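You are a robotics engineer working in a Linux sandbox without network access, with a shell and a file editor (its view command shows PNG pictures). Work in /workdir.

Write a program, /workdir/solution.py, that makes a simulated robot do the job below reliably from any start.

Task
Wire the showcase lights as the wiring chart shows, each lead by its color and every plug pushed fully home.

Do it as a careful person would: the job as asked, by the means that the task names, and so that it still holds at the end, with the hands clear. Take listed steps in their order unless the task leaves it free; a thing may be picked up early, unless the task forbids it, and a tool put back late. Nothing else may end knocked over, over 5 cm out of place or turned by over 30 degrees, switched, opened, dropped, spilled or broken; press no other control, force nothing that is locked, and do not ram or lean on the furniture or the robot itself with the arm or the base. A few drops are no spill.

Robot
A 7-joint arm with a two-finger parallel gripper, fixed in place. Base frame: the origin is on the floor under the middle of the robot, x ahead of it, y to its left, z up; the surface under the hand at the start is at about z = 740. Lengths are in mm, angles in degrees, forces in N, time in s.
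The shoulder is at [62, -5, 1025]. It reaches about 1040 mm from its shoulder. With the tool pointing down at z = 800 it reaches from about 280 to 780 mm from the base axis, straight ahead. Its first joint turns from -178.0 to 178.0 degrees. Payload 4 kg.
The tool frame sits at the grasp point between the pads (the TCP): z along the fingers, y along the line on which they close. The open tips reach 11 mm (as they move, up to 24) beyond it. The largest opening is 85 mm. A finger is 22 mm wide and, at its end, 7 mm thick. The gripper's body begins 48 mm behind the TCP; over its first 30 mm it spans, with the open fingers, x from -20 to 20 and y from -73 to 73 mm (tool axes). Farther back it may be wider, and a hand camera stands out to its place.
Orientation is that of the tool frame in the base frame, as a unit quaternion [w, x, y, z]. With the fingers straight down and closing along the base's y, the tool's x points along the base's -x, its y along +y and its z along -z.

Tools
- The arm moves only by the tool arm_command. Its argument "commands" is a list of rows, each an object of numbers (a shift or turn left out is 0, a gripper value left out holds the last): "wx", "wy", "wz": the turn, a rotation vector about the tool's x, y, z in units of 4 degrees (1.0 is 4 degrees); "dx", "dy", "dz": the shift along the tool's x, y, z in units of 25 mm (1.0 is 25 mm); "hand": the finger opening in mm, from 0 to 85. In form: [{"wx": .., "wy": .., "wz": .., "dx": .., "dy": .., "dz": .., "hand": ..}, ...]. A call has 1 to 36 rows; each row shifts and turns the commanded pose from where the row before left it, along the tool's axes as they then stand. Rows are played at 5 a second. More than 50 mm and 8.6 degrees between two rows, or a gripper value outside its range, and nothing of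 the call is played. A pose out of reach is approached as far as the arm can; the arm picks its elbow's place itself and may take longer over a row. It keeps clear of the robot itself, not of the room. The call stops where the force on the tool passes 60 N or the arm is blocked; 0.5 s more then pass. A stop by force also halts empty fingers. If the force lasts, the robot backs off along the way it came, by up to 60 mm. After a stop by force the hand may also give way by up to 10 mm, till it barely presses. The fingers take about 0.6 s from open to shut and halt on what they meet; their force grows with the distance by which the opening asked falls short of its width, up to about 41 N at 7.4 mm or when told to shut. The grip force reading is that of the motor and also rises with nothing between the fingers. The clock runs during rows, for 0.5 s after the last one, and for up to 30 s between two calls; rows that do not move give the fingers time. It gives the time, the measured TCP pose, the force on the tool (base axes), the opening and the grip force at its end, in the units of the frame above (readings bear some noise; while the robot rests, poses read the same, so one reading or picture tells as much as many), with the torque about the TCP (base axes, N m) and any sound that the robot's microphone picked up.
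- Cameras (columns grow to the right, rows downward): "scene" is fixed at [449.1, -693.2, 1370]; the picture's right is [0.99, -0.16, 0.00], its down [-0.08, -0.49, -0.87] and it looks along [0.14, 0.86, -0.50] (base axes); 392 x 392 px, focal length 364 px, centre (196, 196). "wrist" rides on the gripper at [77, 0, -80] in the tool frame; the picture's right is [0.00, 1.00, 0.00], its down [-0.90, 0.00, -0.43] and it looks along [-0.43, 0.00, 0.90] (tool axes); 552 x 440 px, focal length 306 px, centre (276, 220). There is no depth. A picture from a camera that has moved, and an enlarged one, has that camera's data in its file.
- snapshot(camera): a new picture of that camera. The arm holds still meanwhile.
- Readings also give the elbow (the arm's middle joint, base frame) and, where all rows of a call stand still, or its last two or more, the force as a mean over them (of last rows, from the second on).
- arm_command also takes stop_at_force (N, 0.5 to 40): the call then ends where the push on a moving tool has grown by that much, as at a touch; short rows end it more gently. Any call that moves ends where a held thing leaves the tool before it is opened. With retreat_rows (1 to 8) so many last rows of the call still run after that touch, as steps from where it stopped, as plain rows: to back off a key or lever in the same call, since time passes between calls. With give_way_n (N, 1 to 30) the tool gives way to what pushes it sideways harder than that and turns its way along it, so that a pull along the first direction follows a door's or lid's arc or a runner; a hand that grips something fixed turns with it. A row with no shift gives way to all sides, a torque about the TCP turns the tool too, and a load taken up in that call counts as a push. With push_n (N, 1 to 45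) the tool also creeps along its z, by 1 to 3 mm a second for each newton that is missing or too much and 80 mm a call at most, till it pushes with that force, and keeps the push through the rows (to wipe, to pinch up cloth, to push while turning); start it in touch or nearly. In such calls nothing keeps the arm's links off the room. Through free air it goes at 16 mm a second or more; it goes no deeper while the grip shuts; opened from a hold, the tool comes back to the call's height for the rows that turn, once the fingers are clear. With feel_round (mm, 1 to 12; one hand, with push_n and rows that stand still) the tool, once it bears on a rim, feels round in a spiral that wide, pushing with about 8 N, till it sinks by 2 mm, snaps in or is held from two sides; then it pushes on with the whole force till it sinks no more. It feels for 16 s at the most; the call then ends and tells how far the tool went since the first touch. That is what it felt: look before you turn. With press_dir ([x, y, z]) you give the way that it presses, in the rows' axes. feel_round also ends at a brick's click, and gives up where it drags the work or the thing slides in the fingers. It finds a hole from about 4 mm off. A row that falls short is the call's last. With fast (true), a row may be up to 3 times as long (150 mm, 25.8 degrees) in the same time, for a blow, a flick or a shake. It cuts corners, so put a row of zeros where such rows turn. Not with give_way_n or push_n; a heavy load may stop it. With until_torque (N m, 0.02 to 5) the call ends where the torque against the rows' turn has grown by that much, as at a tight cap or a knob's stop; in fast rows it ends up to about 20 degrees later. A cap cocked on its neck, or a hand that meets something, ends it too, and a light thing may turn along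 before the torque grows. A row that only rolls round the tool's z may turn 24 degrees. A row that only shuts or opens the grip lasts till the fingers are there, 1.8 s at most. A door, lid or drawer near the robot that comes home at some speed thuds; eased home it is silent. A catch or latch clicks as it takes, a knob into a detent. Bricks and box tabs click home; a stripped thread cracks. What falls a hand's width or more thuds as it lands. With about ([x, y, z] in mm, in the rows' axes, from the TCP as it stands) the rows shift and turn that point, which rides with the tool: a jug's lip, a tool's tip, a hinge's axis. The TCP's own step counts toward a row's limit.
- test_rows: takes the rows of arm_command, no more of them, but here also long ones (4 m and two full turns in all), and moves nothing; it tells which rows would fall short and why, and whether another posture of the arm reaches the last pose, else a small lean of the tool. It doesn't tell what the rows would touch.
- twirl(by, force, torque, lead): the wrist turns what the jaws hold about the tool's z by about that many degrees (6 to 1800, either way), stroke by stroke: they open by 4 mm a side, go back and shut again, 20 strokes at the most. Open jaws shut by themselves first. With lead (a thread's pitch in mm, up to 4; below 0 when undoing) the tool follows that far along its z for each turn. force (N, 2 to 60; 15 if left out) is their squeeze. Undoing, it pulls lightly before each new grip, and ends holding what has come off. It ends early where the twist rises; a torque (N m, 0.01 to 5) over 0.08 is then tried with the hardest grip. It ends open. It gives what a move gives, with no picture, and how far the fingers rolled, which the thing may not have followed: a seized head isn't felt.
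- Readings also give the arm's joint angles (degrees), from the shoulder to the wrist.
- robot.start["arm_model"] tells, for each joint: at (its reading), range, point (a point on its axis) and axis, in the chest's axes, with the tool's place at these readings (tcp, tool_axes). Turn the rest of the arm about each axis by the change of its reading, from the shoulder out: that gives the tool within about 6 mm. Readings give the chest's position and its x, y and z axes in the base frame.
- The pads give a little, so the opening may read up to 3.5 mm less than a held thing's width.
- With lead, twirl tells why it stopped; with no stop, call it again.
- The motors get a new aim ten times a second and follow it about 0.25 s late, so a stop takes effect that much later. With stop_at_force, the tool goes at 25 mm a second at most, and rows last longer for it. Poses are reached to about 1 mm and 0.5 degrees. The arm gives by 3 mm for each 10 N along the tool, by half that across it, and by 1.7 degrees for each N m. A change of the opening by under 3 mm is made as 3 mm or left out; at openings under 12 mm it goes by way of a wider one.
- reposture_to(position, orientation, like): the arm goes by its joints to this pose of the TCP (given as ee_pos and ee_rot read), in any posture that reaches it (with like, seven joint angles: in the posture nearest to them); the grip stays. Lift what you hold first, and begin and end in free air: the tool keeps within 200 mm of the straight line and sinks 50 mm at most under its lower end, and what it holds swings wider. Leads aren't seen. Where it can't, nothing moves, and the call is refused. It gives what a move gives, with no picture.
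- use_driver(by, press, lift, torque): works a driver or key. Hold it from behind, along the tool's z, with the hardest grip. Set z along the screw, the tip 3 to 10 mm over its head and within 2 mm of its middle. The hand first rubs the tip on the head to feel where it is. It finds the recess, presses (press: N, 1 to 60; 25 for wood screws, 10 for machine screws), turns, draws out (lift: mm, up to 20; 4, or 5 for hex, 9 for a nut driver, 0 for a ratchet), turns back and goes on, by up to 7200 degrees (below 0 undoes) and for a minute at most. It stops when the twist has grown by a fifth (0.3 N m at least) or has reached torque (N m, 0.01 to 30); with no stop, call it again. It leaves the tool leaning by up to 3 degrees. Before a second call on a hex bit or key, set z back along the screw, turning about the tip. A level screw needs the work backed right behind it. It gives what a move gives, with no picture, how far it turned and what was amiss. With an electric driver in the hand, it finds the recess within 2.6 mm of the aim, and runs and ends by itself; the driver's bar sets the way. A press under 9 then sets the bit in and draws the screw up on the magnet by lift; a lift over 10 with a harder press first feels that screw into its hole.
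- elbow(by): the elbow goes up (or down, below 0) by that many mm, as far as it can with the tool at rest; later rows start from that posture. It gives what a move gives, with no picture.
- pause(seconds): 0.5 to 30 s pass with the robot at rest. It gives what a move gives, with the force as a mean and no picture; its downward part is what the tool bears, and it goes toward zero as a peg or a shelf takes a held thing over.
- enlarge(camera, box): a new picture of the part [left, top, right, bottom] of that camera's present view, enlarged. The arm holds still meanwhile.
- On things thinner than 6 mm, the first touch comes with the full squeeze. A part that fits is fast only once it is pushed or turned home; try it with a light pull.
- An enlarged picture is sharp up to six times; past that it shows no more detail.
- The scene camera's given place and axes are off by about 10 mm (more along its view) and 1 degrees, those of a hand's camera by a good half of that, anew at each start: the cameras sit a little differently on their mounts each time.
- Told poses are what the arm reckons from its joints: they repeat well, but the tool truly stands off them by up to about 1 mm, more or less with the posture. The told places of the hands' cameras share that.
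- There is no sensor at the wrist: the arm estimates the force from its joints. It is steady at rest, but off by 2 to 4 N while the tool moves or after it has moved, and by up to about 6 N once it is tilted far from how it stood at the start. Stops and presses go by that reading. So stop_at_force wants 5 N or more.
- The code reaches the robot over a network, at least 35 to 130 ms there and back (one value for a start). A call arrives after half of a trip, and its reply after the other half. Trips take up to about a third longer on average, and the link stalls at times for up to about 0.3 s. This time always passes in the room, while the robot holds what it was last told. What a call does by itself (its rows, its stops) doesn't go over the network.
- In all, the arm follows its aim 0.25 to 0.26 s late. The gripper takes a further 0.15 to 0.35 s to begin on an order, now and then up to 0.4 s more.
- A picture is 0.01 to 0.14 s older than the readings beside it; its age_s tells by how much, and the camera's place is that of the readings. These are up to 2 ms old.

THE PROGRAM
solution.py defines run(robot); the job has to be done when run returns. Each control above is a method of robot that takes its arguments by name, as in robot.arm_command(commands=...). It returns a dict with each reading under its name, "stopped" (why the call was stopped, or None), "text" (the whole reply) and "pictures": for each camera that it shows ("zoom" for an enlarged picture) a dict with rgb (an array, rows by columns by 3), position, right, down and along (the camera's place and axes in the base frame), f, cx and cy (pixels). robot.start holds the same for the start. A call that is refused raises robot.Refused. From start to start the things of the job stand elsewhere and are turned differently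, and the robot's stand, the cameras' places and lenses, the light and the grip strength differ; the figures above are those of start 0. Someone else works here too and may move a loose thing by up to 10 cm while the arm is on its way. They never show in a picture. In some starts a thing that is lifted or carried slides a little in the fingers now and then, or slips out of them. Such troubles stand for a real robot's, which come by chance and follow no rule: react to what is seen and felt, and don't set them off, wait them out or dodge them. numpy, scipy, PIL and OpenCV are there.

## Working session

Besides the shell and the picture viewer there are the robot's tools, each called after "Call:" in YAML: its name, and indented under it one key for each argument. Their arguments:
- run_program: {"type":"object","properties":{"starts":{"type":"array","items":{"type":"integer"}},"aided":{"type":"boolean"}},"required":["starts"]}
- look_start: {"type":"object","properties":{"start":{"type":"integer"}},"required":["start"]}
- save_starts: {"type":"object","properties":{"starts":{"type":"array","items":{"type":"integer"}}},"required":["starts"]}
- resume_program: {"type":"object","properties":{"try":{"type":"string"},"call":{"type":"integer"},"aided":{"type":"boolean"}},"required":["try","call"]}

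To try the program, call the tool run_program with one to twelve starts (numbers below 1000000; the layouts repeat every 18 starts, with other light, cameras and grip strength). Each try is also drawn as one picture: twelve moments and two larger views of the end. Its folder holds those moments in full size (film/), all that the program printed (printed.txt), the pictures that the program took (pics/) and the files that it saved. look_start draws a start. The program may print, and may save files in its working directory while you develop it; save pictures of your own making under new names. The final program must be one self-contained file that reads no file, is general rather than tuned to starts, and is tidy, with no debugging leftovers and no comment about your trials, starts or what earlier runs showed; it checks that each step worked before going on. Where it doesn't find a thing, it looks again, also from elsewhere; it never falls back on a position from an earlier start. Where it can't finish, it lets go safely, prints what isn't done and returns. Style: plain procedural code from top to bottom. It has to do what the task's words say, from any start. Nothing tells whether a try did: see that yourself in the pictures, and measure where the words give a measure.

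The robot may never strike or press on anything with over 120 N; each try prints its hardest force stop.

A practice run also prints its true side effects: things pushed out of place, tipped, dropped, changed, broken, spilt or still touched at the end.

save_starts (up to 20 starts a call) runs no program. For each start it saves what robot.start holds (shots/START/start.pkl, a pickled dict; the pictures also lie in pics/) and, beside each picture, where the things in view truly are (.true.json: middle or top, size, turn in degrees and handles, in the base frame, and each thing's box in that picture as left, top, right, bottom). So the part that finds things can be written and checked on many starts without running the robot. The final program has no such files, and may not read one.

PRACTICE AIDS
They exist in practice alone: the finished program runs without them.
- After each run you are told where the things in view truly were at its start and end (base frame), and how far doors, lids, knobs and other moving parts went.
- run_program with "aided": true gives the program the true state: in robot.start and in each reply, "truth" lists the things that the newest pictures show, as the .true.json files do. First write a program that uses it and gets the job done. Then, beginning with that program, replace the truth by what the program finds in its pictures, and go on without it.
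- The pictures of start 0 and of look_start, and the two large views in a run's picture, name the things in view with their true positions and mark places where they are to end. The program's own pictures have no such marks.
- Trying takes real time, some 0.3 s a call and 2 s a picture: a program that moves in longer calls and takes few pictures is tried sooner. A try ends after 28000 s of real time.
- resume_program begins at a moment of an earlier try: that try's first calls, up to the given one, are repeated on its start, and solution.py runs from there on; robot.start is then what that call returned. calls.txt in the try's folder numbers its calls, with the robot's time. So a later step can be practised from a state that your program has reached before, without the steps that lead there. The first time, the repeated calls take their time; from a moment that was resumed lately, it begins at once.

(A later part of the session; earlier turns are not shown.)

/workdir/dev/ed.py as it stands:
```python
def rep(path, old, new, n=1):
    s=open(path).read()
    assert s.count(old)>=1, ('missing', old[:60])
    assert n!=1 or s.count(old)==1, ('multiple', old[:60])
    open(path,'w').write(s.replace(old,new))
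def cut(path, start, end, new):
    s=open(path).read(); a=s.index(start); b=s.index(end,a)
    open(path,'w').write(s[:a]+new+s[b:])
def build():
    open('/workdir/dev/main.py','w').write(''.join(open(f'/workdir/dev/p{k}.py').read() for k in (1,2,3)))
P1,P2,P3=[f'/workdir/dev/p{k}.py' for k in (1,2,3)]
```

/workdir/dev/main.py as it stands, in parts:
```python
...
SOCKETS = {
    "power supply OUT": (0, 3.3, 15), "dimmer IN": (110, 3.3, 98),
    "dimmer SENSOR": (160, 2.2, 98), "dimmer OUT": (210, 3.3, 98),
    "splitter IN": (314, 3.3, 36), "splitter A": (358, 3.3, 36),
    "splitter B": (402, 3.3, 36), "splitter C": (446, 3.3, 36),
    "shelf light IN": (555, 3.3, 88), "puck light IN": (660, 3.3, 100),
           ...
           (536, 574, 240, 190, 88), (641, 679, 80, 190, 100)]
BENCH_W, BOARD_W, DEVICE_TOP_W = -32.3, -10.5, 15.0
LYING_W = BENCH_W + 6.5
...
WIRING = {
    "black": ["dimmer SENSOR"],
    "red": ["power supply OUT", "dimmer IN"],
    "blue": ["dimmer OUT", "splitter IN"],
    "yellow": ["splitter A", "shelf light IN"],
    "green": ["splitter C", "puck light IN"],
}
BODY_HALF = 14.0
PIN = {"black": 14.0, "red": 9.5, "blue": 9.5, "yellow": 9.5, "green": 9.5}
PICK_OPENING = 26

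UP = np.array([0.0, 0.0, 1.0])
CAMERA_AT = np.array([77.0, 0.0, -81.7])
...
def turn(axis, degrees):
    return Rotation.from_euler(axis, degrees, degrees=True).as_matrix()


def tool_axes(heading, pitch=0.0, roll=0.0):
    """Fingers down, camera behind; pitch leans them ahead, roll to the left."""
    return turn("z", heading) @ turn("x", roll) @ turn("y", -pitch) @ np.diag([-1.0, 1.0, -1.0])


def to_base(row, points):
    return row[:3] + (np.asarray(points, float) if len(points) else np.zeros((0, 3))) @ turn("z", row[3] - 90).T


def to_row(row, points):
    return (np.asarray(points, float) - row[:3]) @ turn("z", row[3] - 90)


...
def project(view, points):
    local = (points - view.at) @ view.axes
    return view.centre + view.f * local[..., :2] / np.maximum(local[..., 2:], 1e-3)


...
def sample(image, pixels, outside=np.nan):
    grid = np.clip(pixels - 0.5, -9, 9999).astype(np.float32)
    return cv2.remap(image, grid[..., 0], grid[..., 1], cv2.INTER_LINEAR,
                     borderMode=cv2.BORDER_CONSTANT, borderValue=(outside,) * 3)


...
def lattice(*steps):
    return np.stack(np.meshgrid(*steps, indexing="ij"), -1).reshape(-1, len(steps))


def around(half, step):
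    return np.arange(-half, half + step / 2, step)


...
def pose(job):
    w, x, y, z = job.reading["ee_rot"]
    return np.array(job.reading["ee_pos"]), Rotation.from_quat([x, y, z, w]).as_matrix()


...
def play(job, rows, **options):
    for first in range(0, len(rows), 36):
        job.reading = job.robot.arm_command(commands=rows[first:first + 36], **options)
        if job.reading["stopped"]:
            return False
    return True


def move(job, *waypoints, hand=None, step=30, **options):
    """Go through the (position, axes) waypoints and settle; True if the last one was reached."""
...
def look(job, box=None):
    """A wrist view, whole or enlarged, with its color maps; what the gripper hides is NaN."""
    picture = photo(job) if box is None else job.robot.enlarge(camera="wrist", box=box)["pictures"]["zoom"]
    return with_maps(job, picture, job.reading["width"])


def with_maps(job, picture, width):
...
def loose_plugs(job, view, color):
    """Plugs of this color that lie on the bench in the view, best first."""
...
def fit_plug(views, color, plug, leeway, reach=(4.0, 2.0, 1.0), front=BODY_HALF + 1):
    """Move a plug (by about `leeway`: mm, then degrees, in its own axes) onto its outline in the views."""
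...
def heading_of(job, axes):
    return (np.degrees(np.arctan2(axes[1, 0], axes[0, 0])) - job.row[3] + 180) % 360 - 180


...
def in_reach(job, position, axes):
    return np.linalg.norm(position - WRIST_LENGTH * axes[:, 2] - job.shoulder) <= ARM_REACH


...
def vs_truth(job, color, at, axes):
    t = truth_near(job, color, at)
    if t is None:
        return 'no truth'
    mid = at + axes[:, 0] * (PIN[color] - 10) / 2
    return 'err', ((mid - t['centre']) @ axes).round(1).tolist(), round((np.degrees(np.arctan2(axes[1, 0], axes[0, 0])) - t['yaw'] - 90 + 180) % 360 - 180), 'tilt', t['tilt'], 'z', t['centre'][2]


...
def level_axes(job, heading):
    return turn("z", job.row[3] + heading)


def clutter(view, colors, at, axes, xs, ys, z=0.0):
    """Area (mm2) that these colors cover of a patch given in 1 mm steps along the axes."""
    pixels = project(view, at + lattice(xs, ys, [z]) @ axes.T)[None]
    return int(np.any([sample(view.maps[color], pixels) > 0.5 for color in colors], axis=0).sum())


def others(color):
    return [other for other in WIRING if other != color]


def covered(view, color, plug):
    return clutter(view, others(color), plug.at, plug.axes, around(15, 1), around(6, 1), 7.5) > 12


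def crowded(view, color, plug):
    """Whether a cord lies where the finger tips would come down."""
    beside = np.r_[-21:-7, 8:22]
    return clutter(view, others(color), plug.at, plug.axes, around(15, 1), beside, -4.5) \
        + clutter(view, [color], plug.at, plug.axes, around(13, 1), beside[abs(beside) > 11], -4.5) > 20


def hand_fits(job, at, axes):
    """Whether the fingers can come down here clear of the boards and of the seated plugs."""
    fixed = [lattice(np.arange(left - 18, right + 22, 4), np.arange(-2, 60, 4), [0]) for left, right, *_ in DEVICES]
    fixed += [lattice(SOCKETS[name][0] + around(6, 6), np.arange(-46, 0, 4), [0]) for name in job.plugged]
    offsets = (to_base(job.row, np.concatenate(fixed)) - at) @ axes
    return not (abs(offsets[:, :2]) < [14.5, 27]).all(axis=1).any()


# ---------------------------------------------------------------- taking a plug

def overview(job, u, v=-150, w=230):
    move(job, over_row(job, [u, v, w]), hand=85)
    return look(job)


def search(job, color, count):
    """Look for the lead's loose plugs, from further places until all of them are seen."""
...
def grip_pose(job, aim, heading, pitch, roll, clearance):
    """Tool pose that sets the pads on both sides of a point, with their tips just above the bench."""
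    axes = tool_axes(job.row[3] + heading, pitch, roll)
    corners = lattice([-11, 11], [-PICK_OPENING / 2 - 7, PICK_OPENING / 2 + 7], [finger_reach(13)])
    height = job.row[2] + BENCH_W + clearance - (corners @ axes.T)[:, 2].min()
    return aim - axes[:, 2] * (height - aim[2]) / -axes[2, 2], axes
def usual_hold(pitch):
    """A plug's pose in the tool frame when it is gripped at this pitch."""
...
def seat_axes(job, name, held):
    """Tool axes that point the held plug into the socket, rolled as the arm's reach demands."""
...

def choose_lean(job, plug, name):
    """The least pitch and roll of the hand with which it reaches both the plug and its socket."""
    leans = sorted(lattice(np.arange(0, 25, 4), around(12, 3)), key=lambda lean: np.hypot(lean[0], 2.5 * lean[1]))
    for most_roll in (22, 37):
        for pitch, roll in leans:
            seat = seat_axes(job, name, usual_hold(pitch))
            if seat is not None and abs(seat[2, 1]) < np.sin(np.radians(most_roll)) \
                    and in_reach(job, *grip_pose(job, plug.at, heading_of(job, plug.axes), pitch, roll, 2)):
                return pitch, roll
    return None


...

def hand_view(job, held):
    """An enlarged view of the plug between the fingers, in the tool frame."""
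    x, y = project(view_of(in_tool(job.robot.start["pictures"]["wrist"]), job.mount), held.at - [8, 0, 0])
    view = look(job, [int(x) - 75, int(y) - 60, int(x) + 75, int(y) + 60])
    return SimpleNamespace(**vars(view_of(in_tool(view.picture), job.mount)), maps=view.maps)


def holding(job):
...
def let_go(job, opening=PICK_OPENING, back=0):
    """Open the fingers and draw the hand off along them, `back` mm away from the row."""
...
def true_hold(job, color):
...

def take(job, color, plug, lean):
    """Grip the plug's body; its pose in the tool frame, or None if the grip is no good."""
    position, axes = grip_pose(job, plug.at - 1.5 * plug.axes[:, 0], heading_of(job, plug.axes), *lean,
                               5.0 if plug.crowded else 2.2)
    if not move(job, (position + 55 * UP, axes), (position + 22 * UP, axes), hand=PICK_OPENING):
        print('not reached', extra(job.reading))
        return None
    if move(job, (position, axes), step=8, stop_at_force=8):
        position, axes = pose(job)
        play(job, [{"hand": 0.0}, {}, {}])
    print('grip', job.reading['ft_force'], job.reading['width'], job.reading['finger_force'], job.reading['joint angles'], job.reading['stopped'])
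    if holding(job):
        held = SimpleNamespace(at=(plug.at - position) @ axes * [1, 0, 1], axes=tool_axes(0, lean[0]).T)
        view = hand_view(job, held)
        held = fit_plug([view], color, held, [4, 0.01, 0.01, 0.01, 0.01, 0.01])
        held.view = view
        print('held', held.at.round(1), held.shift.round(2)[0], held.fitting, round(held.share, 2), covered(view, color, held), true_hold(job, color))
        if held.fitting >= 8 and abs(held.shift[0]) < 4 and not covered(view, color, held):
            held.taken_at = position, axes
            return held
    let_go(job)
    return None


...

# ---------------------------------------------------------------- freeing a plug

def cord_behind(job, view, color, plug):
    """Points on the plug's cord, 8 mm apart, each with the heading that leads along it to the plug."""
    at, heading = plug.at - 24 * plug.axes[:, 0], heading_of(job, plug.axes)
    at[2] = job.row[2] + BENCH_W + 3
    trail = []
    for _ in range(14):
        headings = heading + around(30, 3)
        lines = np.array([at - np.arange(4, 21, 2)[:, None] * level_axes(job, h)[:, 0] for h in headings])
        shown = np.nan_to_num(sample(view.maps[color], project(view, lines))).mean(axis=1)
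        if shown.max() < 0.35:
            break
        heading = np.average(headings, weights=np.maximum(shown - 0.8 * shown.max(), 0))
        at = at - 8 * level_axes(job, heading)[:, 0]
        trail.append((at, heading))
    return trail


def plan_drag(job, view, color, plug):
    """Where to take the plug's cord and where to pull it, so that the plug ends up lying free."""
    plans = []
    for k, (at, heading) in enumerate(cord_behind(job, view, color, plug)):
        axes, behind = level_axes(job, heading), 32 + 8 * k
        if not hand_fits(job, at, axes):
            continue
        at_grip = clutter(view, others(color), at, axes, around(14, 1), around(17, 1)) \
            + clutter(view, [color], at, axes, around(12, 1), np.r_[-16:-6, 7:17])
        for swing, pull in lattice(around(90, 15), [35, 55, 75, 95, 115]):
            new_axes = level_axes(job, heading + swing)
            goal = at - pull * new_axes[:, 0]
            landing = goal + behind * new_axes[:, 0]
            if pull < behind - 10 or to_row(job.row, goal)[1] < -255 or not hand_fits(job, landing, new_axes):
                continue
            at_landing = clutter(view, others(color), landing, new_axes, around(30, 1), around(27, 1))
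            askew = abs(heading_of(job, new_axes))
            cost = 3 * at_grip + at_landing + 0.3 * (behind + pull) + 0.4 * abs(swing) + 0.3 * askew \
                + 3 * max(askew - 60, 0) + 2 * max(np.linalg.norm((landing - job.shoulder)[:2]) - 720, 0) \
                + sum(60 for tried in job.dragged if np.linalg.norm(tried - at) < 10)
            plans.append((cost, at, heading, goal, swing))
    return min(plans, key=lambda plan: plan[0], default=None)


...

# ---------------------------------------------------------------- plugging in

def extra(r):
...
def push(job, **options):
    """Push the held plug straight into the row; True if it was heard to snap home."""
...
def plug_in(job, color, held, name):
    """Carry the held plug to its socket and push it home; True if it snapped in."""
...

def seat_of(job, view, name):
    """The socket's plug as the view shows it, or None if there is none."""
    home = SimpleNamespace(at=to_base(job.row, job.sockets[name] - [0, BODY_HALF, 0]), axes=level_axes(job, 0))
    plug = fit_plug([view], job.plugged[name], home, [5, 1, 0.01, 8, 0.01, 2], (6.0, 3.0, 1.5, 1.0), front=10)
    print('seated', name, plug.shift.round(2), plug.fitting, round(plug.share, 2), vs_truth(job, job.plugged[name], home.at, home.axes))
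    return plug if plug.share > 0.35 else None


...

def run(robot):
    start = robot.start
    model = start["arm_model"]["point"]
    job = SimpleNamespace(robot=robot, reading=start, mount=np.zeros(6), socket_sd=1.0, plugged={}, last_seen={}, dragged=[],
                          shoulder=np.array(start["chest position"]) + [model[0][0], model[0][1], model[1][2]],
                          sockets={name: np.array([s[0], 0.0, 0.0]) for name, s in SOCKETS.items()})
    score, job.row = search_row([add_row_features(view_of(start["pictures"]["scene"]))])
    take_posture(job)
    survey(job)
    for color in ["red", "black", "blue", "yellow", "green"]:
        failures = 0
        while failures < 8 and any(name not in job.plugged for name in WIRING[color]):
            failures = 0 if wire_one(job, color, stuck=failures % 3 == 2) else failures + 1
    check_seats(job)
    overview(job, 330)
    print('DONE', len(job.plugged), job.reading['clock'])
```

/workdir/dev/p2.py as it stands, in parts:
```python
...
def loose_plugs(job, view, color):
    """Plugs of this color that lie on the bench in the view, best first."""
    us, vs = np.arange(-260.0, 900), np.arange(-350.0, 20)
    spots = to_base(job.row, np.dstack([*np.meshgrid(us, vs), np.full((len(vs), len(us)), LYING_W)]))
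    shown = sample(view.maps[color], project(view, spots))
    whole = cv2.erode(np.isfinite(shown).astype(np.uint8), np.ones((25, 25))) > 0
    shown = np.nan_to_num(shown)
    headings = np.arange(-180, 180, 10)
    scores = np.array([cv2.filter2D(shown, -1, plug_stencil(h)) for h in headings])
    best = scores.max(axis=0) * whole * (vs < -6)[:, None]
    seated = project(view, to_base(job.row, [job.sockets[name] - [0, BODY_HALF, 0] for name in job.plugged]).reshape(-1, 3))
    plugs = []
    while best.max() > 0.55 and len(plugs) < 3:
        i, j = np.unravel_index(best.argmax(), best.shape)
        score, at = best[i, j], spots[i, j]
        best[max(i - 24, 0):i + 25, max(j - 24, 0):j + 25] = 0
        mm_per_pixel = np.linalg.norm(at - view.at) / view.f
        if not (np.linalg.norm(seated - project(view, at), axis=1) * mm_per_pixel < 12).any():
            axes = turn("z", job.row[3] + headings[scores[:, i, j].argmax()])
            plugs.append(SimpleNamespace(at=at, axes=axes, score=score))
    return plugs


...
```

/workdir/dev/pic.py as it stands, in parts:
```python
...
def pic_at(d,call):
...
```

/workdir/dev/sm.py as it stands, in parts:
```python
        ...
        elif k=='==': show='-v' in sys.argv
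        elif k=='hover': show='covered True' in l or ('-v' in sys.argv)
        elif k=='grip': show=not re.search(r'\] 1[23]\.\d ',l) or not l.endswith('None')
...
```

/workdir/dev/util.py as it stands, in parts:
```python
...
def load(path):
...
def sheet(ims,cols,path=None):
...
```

View /workdir/view/a.png

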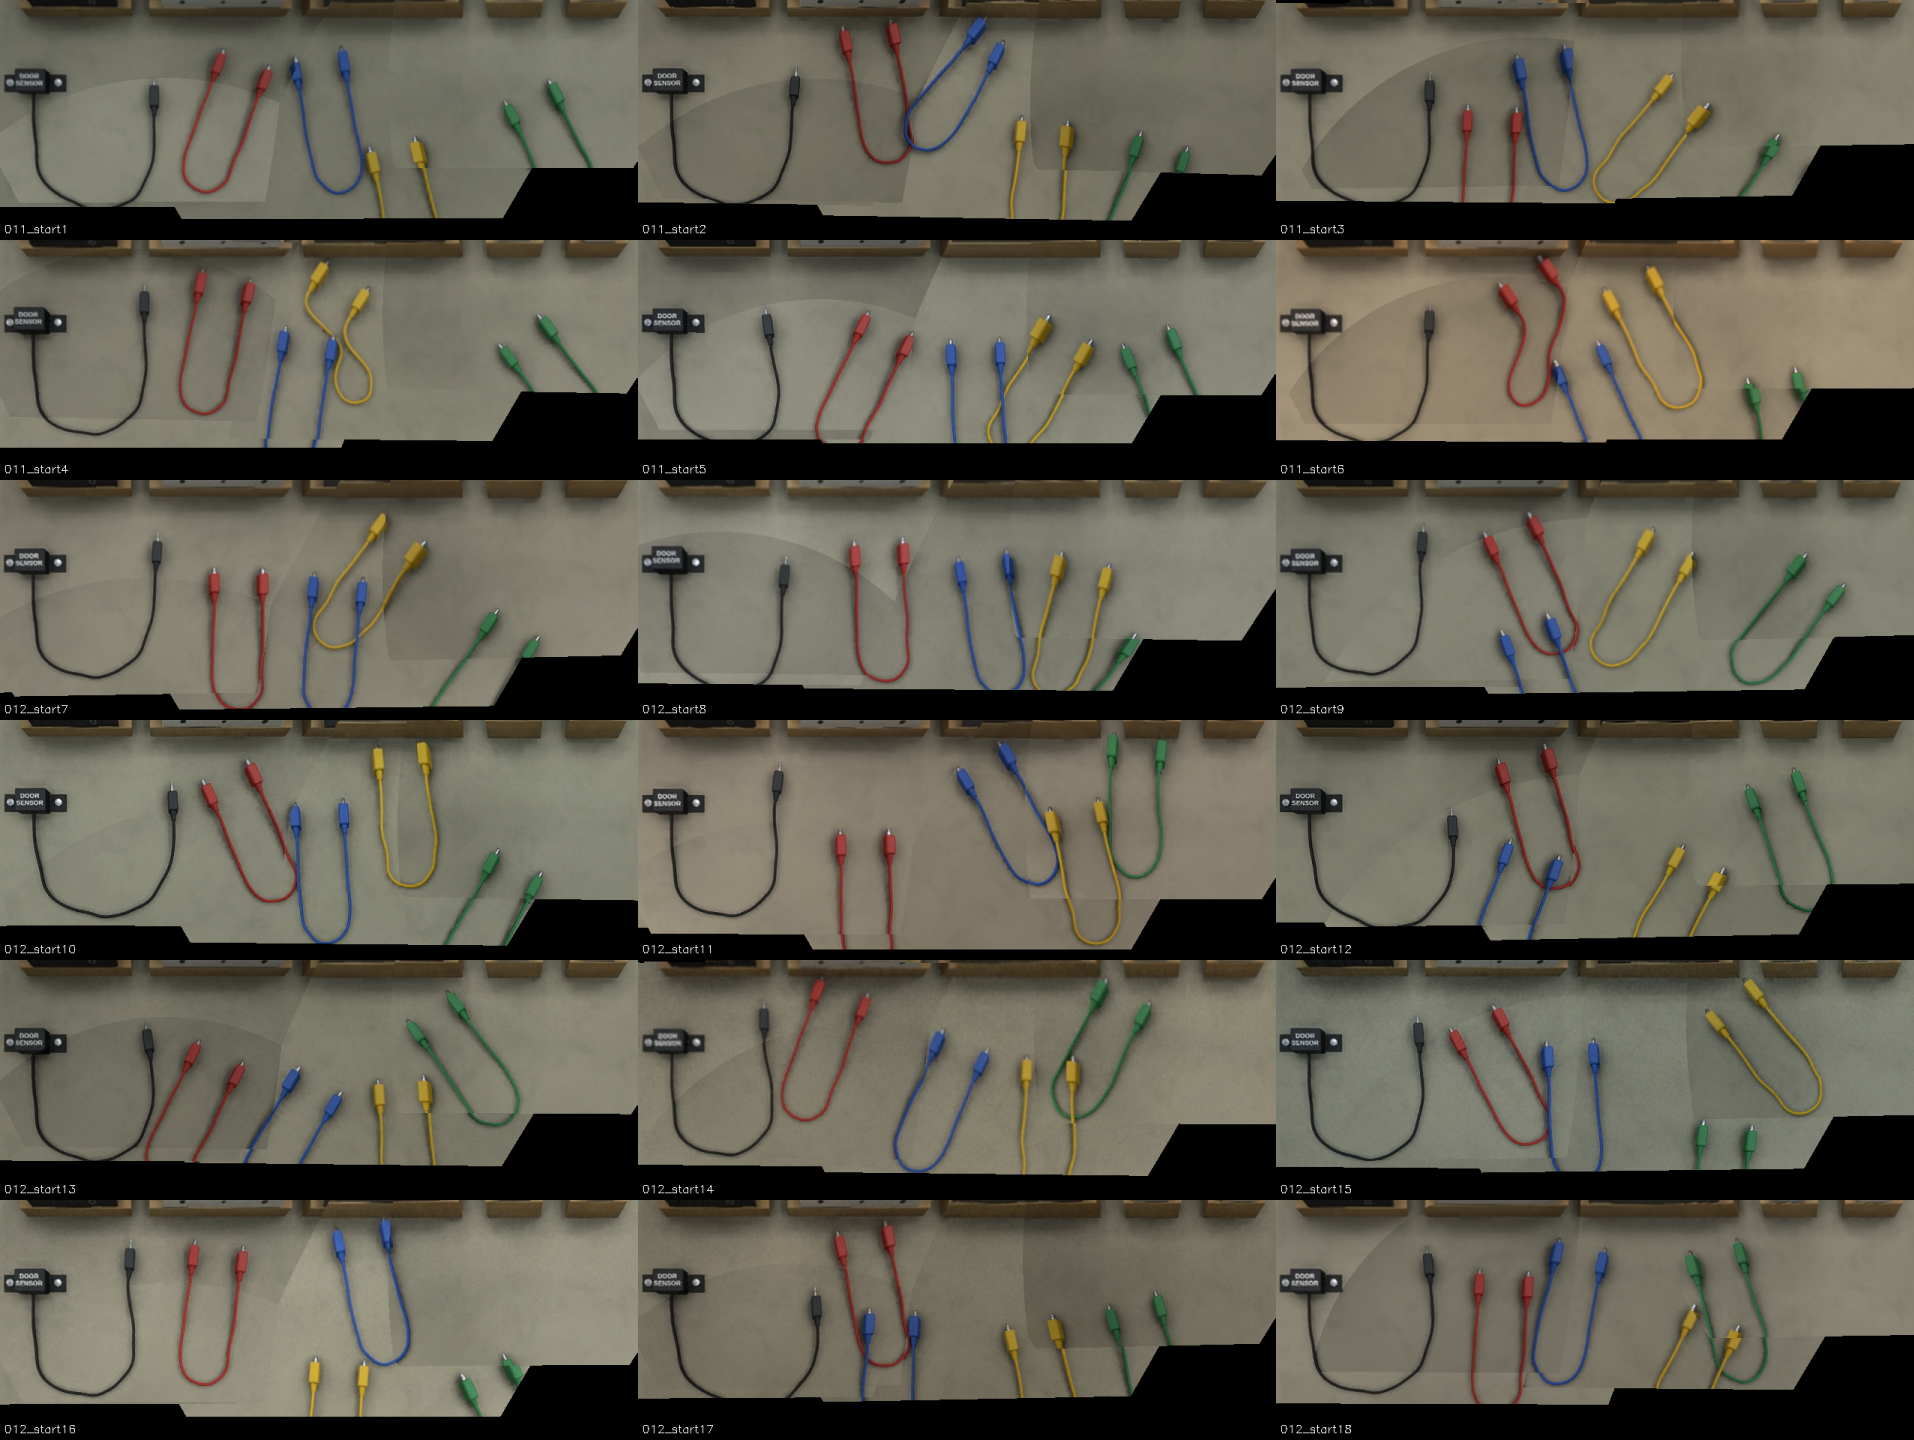

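```bash
cd /workdir && cp dev/p3.py dev/p3_old.py && cat > dev/e1.py <<'E'
import sys; sys.path.insert(0,'dev')
from ed import *
rep(P3,"plug.at, plug.axes, around(15, 1), around(6, 1), 7.5) > 12","plug.at, plug.axes, around(12, 1), around(6, 1), 7.5) > 12")
rep(P3,'''# ---------------------------------------------------------------- taking a plug
''','''def seated_course(job, color):
    """Points on the curve that the lead takes on once it is plugged in."""
    us = [SOCKETS[name][0] for name in WIRING[color]]
    if len(us) == 1:
        knots = np.array([[us[0], -38], [us[0], -125], [60, -185], [-20, -185]])
    else:
        bend = 0.0011 * (us[1] - us[0]) ** 2 - 232
        knots = np.array([[us[0], -38], [us[0], bend], [us[1], bend], [us[1], -38]])
    t = np.linspace(0, 1, 60)[:, None]
    curve = np.hstack([(1 - t) ** 3, 3 * t * (1 - t) ** 2, 3 * t ** 2 * (1 - t), t ** 3]) @ knots
    curve = np.r_[curve, lattice(us, np.arange(-36, 0, 6))]
    return to_base(job.row, np.c_[curve, np.full(len(curve), LYING_W)])


def gap_to(course, at, axes):
    return np.linalg.norm(course - (at + np.outer([-12, 0, 12], axes[:, 0]))[:, None], axis=2).min()


def resting_cost(job, view, color, at, axes):
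    """How ill a place suits a loose plug: clutter, the next lead's course, the reach and the bench's edge."""
    v = to_row(job.row, at)[1]
    distance = np.linalg.norm((at - job.shoulder)[:2])
    askew = abs(heading_of(job, axes))
    cost = clutter(view, others(color), at, axes, around(30, 1), around(27, 1)) + 0.3 * askew + 3 * max(askew - 80, 0) \\
        + 2 * max(distance - 720, 0) + 5 * max(350 - distance, 0) + 3 * max(-210 - v, 0)
    if color != job.next_lead:
        cost += 25 * max(36 - gap_to(job.course, at, axes), 0) \\
            + 2 * clutter(view, [job.next_lead], at, axes, np.arange(-60, 25), around(12, 1))
    return cost if v > -255 and hand_fits(job, at, axes) else np.inf


# ---------------------------------------------------------------- taking a plug
''')
cut(P3,"def choose_lean","def hand_view",'''def hand_turns_to(job, at, heading):
    """Whether the wrist's range lets the hand take this heading there."""
    x, y, _ = (at - job.shoulder) @ level_axes(job, 0)
    return abs(heading) < 135 and -150 < heading - np.degrees(np.arctan2(y, x)) < 120


def choose_lean(job, at, heading, name):
    """The least pitch and roll of the hand with which it reaches a plug and, if named, its socket."""
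    leans = sorted(lattice(np.arange(0, 25, 4), around(12, 3)), key=lambda lean: np.hypot(lean[0], 2.5 * lean[1]))
    for most_roll in (22, 37):
        for pitch, roll in leans:
            seat = seat_axes(job, name, usual_hold(pitch)) if name else np.eye(3)
            if seat is not None and abs(seat[2, 1]) < np.sin(np.radians(most_roll)) \\
                    and in_reach(job, *grip_pose(job, at, heading, pitch, roll, 2)):
                return pitch, roll
    return None


def find_again(job, view, color, plug):
    """The plug as this view shows it; None if it is no longer there."""
    near = [seen for seen in loose_plugs(job, view, color) if np.linalg.norm(seen.at - plug.at) < 20]
    return fit_plug([view], color, near[0], [5, 5, 0.01, 0.01, 0.01, 10]) if near else None


''')
cut(P3,"def take(","# ---------------------------------------------------------------- freeing",'''def take(job, color, plug, flip, lean, clearance):
    """Grip the plug's body; its pose in the tool frame, or None if the grip is no good."""
    heading = heading_of(job, plug.axes @ flip)
    position, axes = grip_pose(job, plug.at - 1.5 * plug.axes[:, 0], heading, *lean, clearance)
    if not move(job, (position + 55 * UP, axes), (position + 22 * UP, axes), hand=PICK_OPENING):
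        print('not reached', extra(job.reading))
        return None
    if move(job, (position, axes), step=8, stop_at_force=8):
        position, axes = pose(job)
        play(job, [{"hand": 0.0}, {}, {}])
    print('grip', job.reading['ft_force'], job.reading['width'], job.reading['finger_force'], job.reading['joint angles'], job.reading['stopped'])
    if holding(job):
        held = SimpleNamespace(at=(plug.at - position) @ axes * [1, 0, 1], axes=tool_axes(0, lean[0]).T @ flip)
        view = hand_view(job, held)
        held = fit_plug([view], color, held, [4, 0.01, 0.01, 0.01, 0.01, 0.01])
        held.view = view
        print('held', held.at.round(1), held.shift.round(2)[0], held.fitting, round(held.share, 2), covered(view, color, held), true_hold(job, color))
        if held.fitting >= 8 and abs(held.shift[0]) < 5 and not covered(view, color, held):
            held.taken_at = position, axes
            return held
    let_go(job)
    return None


def lay_down(job, position, axes):
    """Carry the held plug to this tool pose on the bench and let it go."""
    here, here_axes = pose(job)
    before_row = to_row(job.row, here)[1] > -55 and here[2] > position[2] + 12
    lifted = here - 25 * level_axes(job, 0)[:, 0] * before_row
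    lifted[2] = max(here[2], position[2] + 45)
    for waypoint in ((lifted, here_axes), (position + 45 * UP, axes), (position + 2 * UP, axes)):
        if holding(job):
            move(job, waypoint, step=15, stop_at_force=10)
    let_go(job)


def pick_up(job, color, plug, name=None):
    """Take the plug, fit for the named socket. If it lies badly for that, lay it better and return None."""
    backwards = not hand_turns_to(job, plug.at, heading_of(job, plug.axes))
    flip = turn("z", 180 * backwards)
    heading = heading_of(job, plug.axes @ flip)
    lean = choose_lean(job, plug.at, heading, None if backwards else name)
    held = None
    if lean is not None:
        move(job, grip_pose(job, plug.at, heading, *lean, 62), hand=PICK_OPENING)
        view = look(job)
        plug = find_again(job, view, color, plug)
        if plug is None:
            print('not seen at hover')
            return None
        print('hover', color, to_row(job.row, plug.at).round(1), round(heading_of(job, plug.axes)), 'lean', int(lean[0]), int(lean[1]), 'share', round(plug.share, 2), 'covered', covered(view, color, plug), 'crowded', crowded(view, color, plug), 'fits', hand_fits(job, plug.at, plug.axes), vs_truth(job, color, plug.at, plug.axes))
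        if not covered(view, color, plug) and hand_fits(job, plug.at, plug.axes):
            held = take(job, color, plug, flip, lean, 5.0 if crowded(view, color, plug) else 2.2)
    if held is None:
        drag(job, color, plug)
    elif backwards:
        position, axes = held.taken_at
        position = position - level_axes(job, 0)[:, 0] * max(to_row(job.row, position)[1] + 60, 0)
        print('turning', round(heading_of(job, plug.axes)))
        lay_down(job, position, turn("z", -80 * np.sign(heading_of(job, plug.axes))) @ axes)
        return None
    return held


''')
cut(P3,"def cord_behind","# ---------------------------------------------------------------- plugging in",'''def cord_behind(job, view, color, plug):
    """Points on the plug's cord, 8 mm apart, each with the heading that leads along it to the plug."""
    at, heading = plug.at - 24 * plug.axes[:, 0], heading_of(job, plug.axes)
    at[2] = job.row[2] + BENCH_W + 3
    # Where another cord hides this one, the trail follows that.
    cords = np.max([view.maps[color]] + [0.5 * view.maps[other] for other in others(color)], axis=0)
    trail = []
    for _ in range(18):
        headings = heading + around(30, 3)
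        lines = np.array([at - np.arange(4, 21, 2)[:, None] * level_axes(job, h)[:, 0] for h in headings])
        shown = np.nan_to_num(sample(cords, project(view, lines))).mean(axis=1)
        if shown.max() < 0.25:
            break
        heading = np.average(headings, weights=np.maximum(shown - 0.8 * shown.max(), 0))
        at = at - 8 * level_axes(job, heading)[:, 0]
        trail.append((at, heading))
    return trail


def plan_drag(job, view, color, plug):
    """Where to take the plug's cord and where to pull it, so that the plug ends up lying free."""
    grips, plans = [], []
    for at, heading in cord_behind(job, view, color, plug):
        axes = level_axes(job, heading)
        if hand_fits(job, at, axes) and clutter(view, [color], at, axes, around(10, 1), around(4, 1)) > 30:
            beside = clutter(view, others(color), at, axes, around(14, 1), around(17, 1)) \\
                + clutter(view, [color], at, axes, around(12, 1), np.r_[-16:-6, 7:17])
            tried = sum(np.linalg.norm(earlier - at) < 12 for earlier in job.dragged)
            grips.append((3 * beside + 100 * tried + 0.4 * np.linalg.norm(plug.at - at), at, heading))
    for grip_cost, at, heading in sorted(grips, key=lambda grip: grip[0])[:4]:
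        x, y, _ = (plug.at - at) @ level_axes(job, heading)
        length, lag = np.hypot(x, y), np.arctan2(y, x)
        for swing, pull in lattice(around(90, 15), [35, 55, 75, 95, 115]):
            goal = at - pull * level_axes(job, heading + swing)[:, 0]
            # The plug trails after the gripped point like a cart.
            left_over = 2 * np.arctan(np.tan((lag - np.radians(swing)) / 2) * np.exp(-pull / length))
            axes = level_axes(job, heading + swing + np.degrees(left_over))
            landing = goal + length * axes[:, 0] + (plug.at - at) * UP
            if to_row(job.row, goal)[1] > -295 and np.linalg.norm(landing - plug.at) > 28 \\
                    and np.linalg.norm((goal - job.shoulder)[:2]) > 300 and hand_fits(job, goal, axes):
                cost = grip_cost + resting_cost(job, view, color, landing, axes) + 0.3 * pull + 0.4 * abs(swing)
                plans.append((cost, at, heading, goal, swing + np.degrees(left_over - lag)))
    return min((plan for plan in plans if np.isfinite(plan[0])), key=lambda plan: plan[0], default=None)


def drag(job, color, plug):
    """Pull a plug that cannot be gripped where it lies to a free spot by its cord."""
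    u, v, _ = to_row(job.row, plug.at - 50 * plug.axes[:, 0])
    view = overview(job, u, min(v - 15, -60), 160)
    plug = find_again(job, view, color, plug)
    plan = plug and plan_drag(job, view, color, plug)
    if not plan:
        print('no drag plan', plug is not None)
        return
    cost, at, heading, goal, swing = plan
    print('drag', color, round(cost), to_row(job.row, at).round(), round(heading), to_row(job.row, goal).round(), round(swing))
    job.dragged.append(at)
    heading = (heading + swing / 2 + 100) % 180 - 100 - swing / 2
    leans = sorted(lattice(around(20, 5), around(10, 5)), key=lambda lean: np.hypot(lean[0], 2.5 * lean[1]))
    lean = next((lean for lean in leans if in_reach(job, *grip_pose(job, at, heading, *lean, 0))), leans[0])
    position, axes = grip_pose(job, at, heading, *lean, 0.5)
    if move(job, (position + 60 * UP, axes), (position + 25 * UP, axes), hand=18):
        move(job, (position, axes), step=8, stop_at_force=8)
        print('at cord', (pose(job)[0] - position).round(1), job.reading['ft_force'], job.reading['stopped'])
        if abs(pose(job)[0][2] - position[2]) < 2:
            play(job, [{"hand": 0.0}, {}, {}])
            print('cord grip', job.reading['width'], job.reading['finger_force'])
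            if 1 < job.reading["width"] < 8:
                move(job, (position + 6 * UP, axes), grip_pose(job, goal, heading + swing, *lean, 6.5), step=12, stop_at_force=10)
                print('dragged', job.reading['width'], job.reading['ft_force'], job.reading['stopped'])
    let_go(job, 18)


def free_spot(job, view, color, plug, fellows):
    """The best place nearby to park a plug: its middle and its axes."""
    spots = []
    for u, v in lattice(around(108, 12), np.arange(-60, 100, 12)):
        at = plug.at + to_base(job.row, [u, v, 0]) - job.row[:3]
        # It turns a little towards the way it goes, as its cord would have it.
        axes = level_axes(job, np.clip(heading_of(job, plug.axes) - 0.25 * u, -45, 45))
        if np.hypot(u, v) > 20 and np.isfinite(sample(view.maps[color], project(view, at)[None, None])).all():
            near = sum(max(48 - np.linalg.norm(fellow.at - at), 0) for fellow in fellows if fellow is not plug)
            spots.append((resting_cost(job, view, color, at, axes) + 15 * near + np.hypot(u, v) + max(-v, 0), at, axes))
    return min(spots, key=lambda spot: spot[0], default=(np.inf, None, None))


def clear_way(job):
    """Move one loose plug that the next lead would bury or carry along; False if there is none."""
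    middle = to_row(job.row, job.course.mean(axis=0))[0]
    view = overview(job, np.clip(middle, 150, 540))
    for color in [color for color in others(job.next_lead) if free_sockets(job, color)]:
        plugs = loose_plugs(job, view, color)[:len(free_sockets(job, color))]
        for plug in sorted(plugs, key=lambda plug: -to_row(job.row, plug.at)[0]):
            riding = clutter(view, [job.next_lead], plug.at, plug.axes, np.arange(-48, 12), around(4, 1), -3) > 22
            if riding or gap_to(job.course, plug.at, plug.axes) < 22:
                cost, at, axes = free_spot(job, view, color, plug, plugs)
                print('park', color, 'for', job.next_lead, to_row(job.row, plug.at)[:2].round(), round(heading_of(job, plug.axes)), 'riding', riding, 'gap', round(gap_to(job.course, plug.at, plug.axes)), 'cost', np.round(cost), at is not None and (to_row(job.row, at)[:2].round(), round(heading_of(job, axes))))
                held = pick_up(job, color, plug) if np.isfinite(cost) else None
                if held is not None:
                    position, tool = held.taken_at
                    swing = turn("z", heading_of(job, axes) - heading_of(job, tool @ held.axes))
                    lay_down(job, at + swing @ (position - plug.at), swing @ tool)
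                return True
    return False


''')
cut(P3,"def seat_of","def run(robot)",'''def free_sockets(job, color):
    return [name for name in WIRING[color] if name not in job.plugged]


def wire_one(job, color):
    """One try at seating the lead's next plug; True if it was seated."""
    free = free_sockets(job, color)
    plugs = sorted(search(job, color, len(free)), key=lambda plug: to_row(job.row, plug.at)[0])
    print('==', color, [(to_row(job.row, p.at)[:2].round().tolist(), round(heading_of(job, p.axes)), round(float(p.score), 2)) for p in plugs], job.reading['clock'])
    if not plugs:
        return False
    places, goals = [to_row(job.row, plug.at)[0] for plug in plugs], [SOCKETS[name][0] for name in free]
    job.last_seen[color] = np.mean(places)
    # The left plug goes to the left socket. The one that need not pass the other goes first.
    left_first = abs(goals[0] - places[0]) + 500 * (goals[0] > places[-1] - 30) \\
        <= abs(goals[-1] - places[-1]) + 500 * (goals[-1] < places[0] + 30)
    plug, name = (plugs[0], free[0]) if left_first else (plugs[-1], free[-1])
    held = pick_up(job, color, plug, name)
    if held is None:
        return False
    if not plug_in(job, color, held, name):
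        lay_down(job, *held.taken_at)
        return False
    job.plugged[name] = color
    let_go(job, back=4)
    return True


def wire_lead(job, color):
    job.next_lead, job.course = color, seated_course(job, color)
    for _ in range(4):
        if len(job.plugged) + len(free_sockets(job, color)) == PLUG_COUNT or not clear_way(job):
            break
    failures = 0
    while failures < 4 and free_sockets(job, color):
        failures = 0 if wire_one(job, color) else failures + 1


# ---------------------------------------------------------------- checking

def seated_plug(job, name):
    """The socket's plug as it is seen from above, or None if there is none."""
    color, view = job.plugged[name], overview(job, SOCKETS[name][0], -35, 75)
    home = SimpleNamespace(at=to_base(job.row, job.sockets[name] - [0, BODY_HALF, 0]), axes=level_axes(job, 0))
    plug = fit_plug([view], color, home, [5, 1, 0.01, 8, 0.01, 2], (6.0, 3.0, 1.5, 1.0), front=10)
    top = clutter(view, [color], home.at, home.axes, np.arange(-13, 0), around(4, 1), 6.5)
    print('seated', name, plug.shift.round(2), plug.fitting, round(plug.share, 2), 'top', top, vs_truth(job, color, home.at, home.axes))
    return plug if top > 50 else None


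def push_again(job, name, plug):
    """Grip a plug that stands out of its socket and push it home."""
    held = usual_hold(0)
    axes = seat_axes(job, name, held)
    if axes is None:
        held = usual_hold(20)
        axes = seat_axes(job, name, held)
    position = plug.at - axes @ (held.at - [3, 0, 0])
    if move(job, (position - 50 * axes[:, 2], axes), (position - 25 * axes[:, 2], axes), hand=PICK_OPENING) \\
            and move(job, (position, axes), step=8, stop_at_force=8):
        play(job, [{"hand": 0.0}, {}, {}])
        if holding(job):
            push(job)
    let_go(job, back=4)


def check_seats(job):
    """Look at each plugged socket; push home what stands out. Returns the sockets that are still amiss."""
    standing_out = []
    for name in sorted(job.plugged, key=lambda name: SOCKETS[name][0]):
        plug = seated_plug(job, name)
        if plug is not None and plug.shift[0] < -STANDS_OUT:
            push_again(job, name, plug)
            plug = seated_plug(job, name)
        if plug is None:
            del job.plugged[name]
        elif plug.shift[0] < -STANDS_OUT:
            standing_out.append(name)
    return standing_out + [name for color in WIRING for name in free_sockets(job, color)]


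''')
cut(P3,'''    for color in ["red", "black"''',"    overview(job, 330)",'''    for _ in range(5):
        for color in WIRING:
            if free_sockets(job, color):
                wire_lead(job, color)
        amiss = check_seats(job)
        print('amiss', amiss)
        if not amiss:
            break
''')
rep(P1,'''    "black": ["dimmer SENSOR"],
    "red": ["power supply OUT", "dimmer IN"],
''','''    "red": ["power supply OUT", "dimmer IN"],
    "black": ["dimmer SENSOR"],
''')
rep(P1,"BODY_HALF = 14.0\n","PLUG_COUNT = sum(len(names) for names in WIRING.values())\nBODY_HALF = 14.0\n")
rep(P1,"PICK_OPENING = 26\n","PICK_OPENING = 26\nSTANDS_OUT = 1.2\n")
build()
E
python dev/e1.py && python -c "import sys; sys.path.insert(0,'dev'); import main" && cat > dev/t18.py <<'E'
import sys,pickle,glob,time; sys.path.insert(0,'dev')
from main import *
from util import *
from pic import pic_at
# offline: drag plans on stuck cases
ims=[]
for d,c,color,nxt,plugged in (('012_start10',85,'black','black',['power supply OUT','dimmer IN']),('012_start14',159,'green','green',['splitter A','shelf light IN','splitter C']),
    ('012_start12',83,'black','black',['power supply OUT','dimmer IN']),('012_start12',149,'blue','blue',['power supply OUT','dimmer IN']),('012_start9',183,'yellow','yellow',[]),('012_start9',85,'blue','blue',[])):
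    job=SimpleNamespace(**pickle.load(open('runs/'+d+'/job.pkl','rb'))); job.plugged={n:'x' for n in plugged}; job.next_lead=nxt; job.course=seated_course(job,nxt); job.dragged=[]
    p=pic_at(d,c); v=with_maps(job,p,p['w']); im=np.ascontiguousarray(p['rgb'])
    for pl in loose_plugs(job,v,color)[:1 if color!='yellow' else 2]:
        pl=find_again(job,v,color,pl); t=time.time(); plan=plan_drag(job,v,color,pl)
        for a,h in cord_behind(job,v,color,pl): cv2.circle(im,tuple(project(v,a).astype(int)),1,(255,255,255),-1)
        print(d,color,to_row(job.row,pl.at).round(),plan and (round(plan[0]),to_row(job.row,plan[1]).round(),round(plan[2]),to_row(job.row,plan[3]).round(),round(plan[4])),round(time.time()-t,2))
        if plan: cv2.arrowedLine(im,tuple(project(v,plan[1]).astype(int)),tuple(project(v,plan[3]).astype(int)),(255,0,255),1)
    ims.append(im)
sheet(ims,3,'view/a.png')
E
python dev/t18.py
```

```text
012_start10 black [-105.  -97.  -26.] (364, array([-43., -80., -29.]), 168, array([ 11., -92., -29.]), -15) 0.11
012_start14 green [542. -60. -26.] (86, array([ 507., -149.,  -29.]), -27, array([ 513., -264.,  -29.]), 17) 0.16
012_start12 black [  65. -109.  -26.] (109, array([  17., -255.,  -29.]), -70, array([ -91., -294.,  -29.]), -26) 0.08
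012_start12 blue [  78. -128.  -26.] (88, array([  69., -191.,  -29.]), -10, array([ 124., -269.,  -29.]), 33) 0.11
012_start9 yellow [478. -91. -26.] (28, array([ 483., -122.,  -29.]), 19, array([ 495., -155.,  -29.]), 6) 0.15
012_start9 yellow [383. -90. -26.] (34, array([ 395., -120.,  -29.]), 16, array([ 410., -173.,  -29.]), -5) 0.15
012_start9 blue [ 103. -187.  -26.] (60, array([ 135., -185.,  -29.]), 98, array([ 168., -198.,  -29.]), -17) 0.15
```

View /workdir/view/a.png

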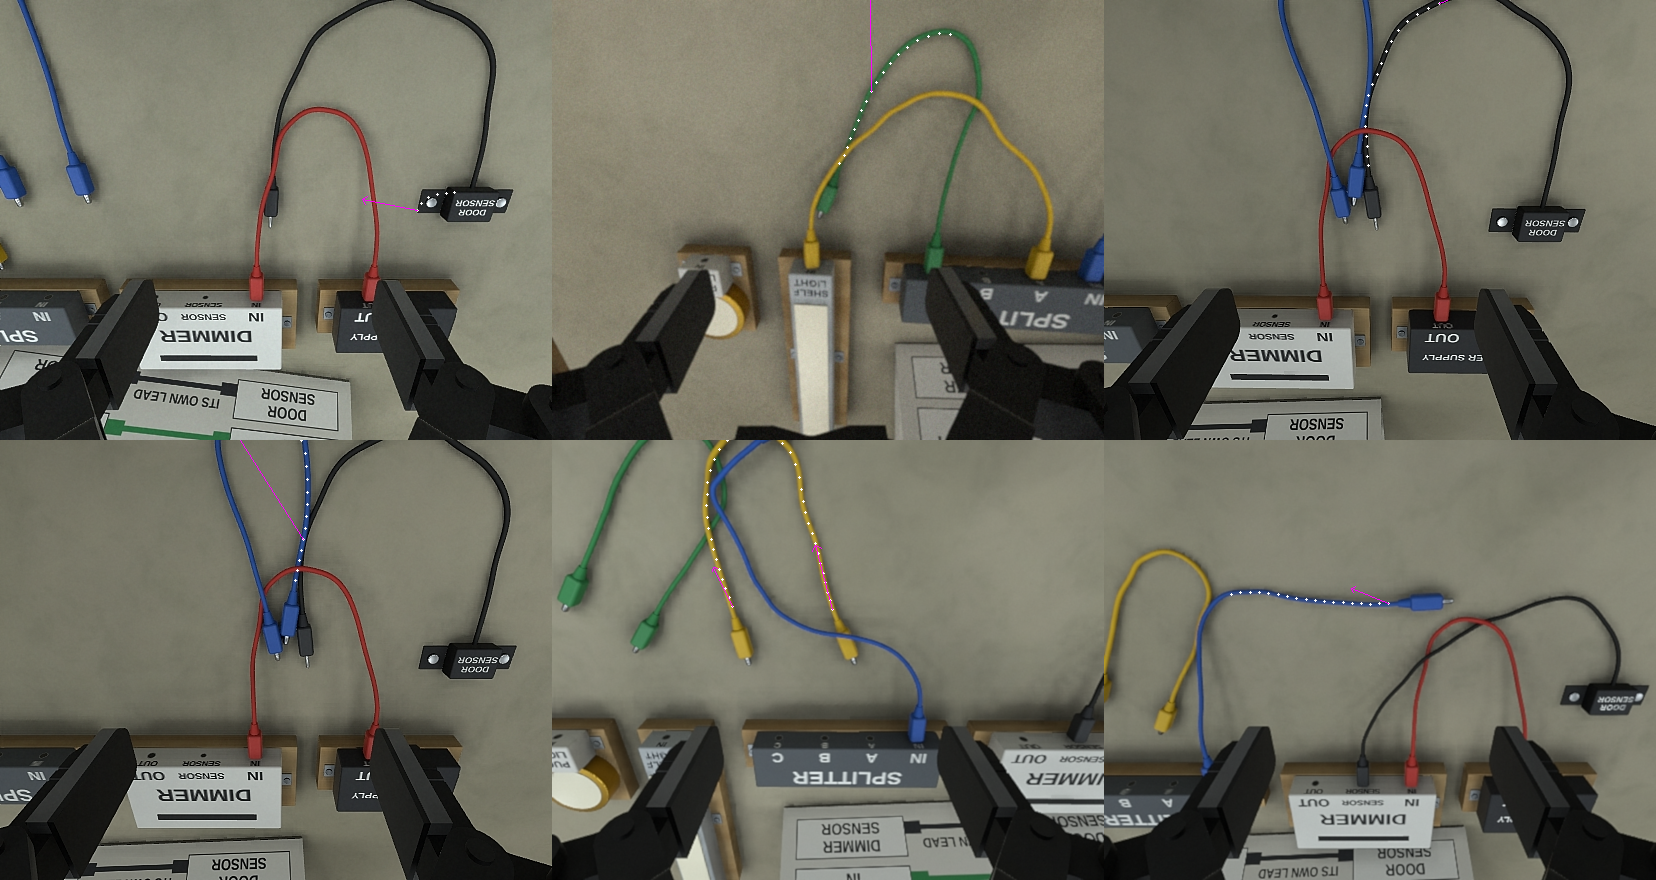

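```bash
cd /workdir && cat > dev/e2.py <<'E'
import sys; sys.path.insert(0,'dev')
from ed import *
rep(P1,"BENCH_W, BOARD_W, DEVICE_TOP_W =","DOOR_SENSOR_US, DOOR_SENSOR_VS = (-128, -40), (-108, -72)\nBENCH_W, BOARD_W, DEVICE_TOP_W =")
rep(P2,"""    best = scores.max(axis=0) * whole * (vs < -6)[:, None]
""","""    at_sensor = np.outer(abs(vs - np.clip(vs, *DOOR_SENSOR_VS)) < 12, abs(us - np.clip(us, *DOOR_SENSOR_US)) < 6)
    best = scores.max(axis=0) * whole * (vs < -6)[:, None] * ~at_sensor
""")
rep(P3,'''clear of the boards and of the seated plugs."""''','''clear of the boards, the door sensor and the seated plugs."""''')
rep(P3,"    fixed += [lattice(SOCKETS[name][0] + around","    fixed += [lattice(np.arange(*DOOR_SENSOR_US, 4), np.arange(*DOOR_SENSOR_VS, 4), [0])]\n    fixed += [lattice(SOCKETS[name][0] + around")
build()
E
python dev/e2.py && python dev/t18.py | head -2; sed -i "s/elif k=='hover': show='covered True' in l or/elif k=='hover': show='covered True' in l or 'fits False' in l or/" dev/sm.py
```

```text
012_start10 black [ 96. -83. -26.] (154, array([  78., -193.,  -29.]), -25, array([ 143., -287.,  -29.]), 28) 0.14
012_start14 green [542. -60. -26.] (86, array([ 507., -149.,  -29.]), -27, array([ 513., -264.,  -29.]), 17) 0.17
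```

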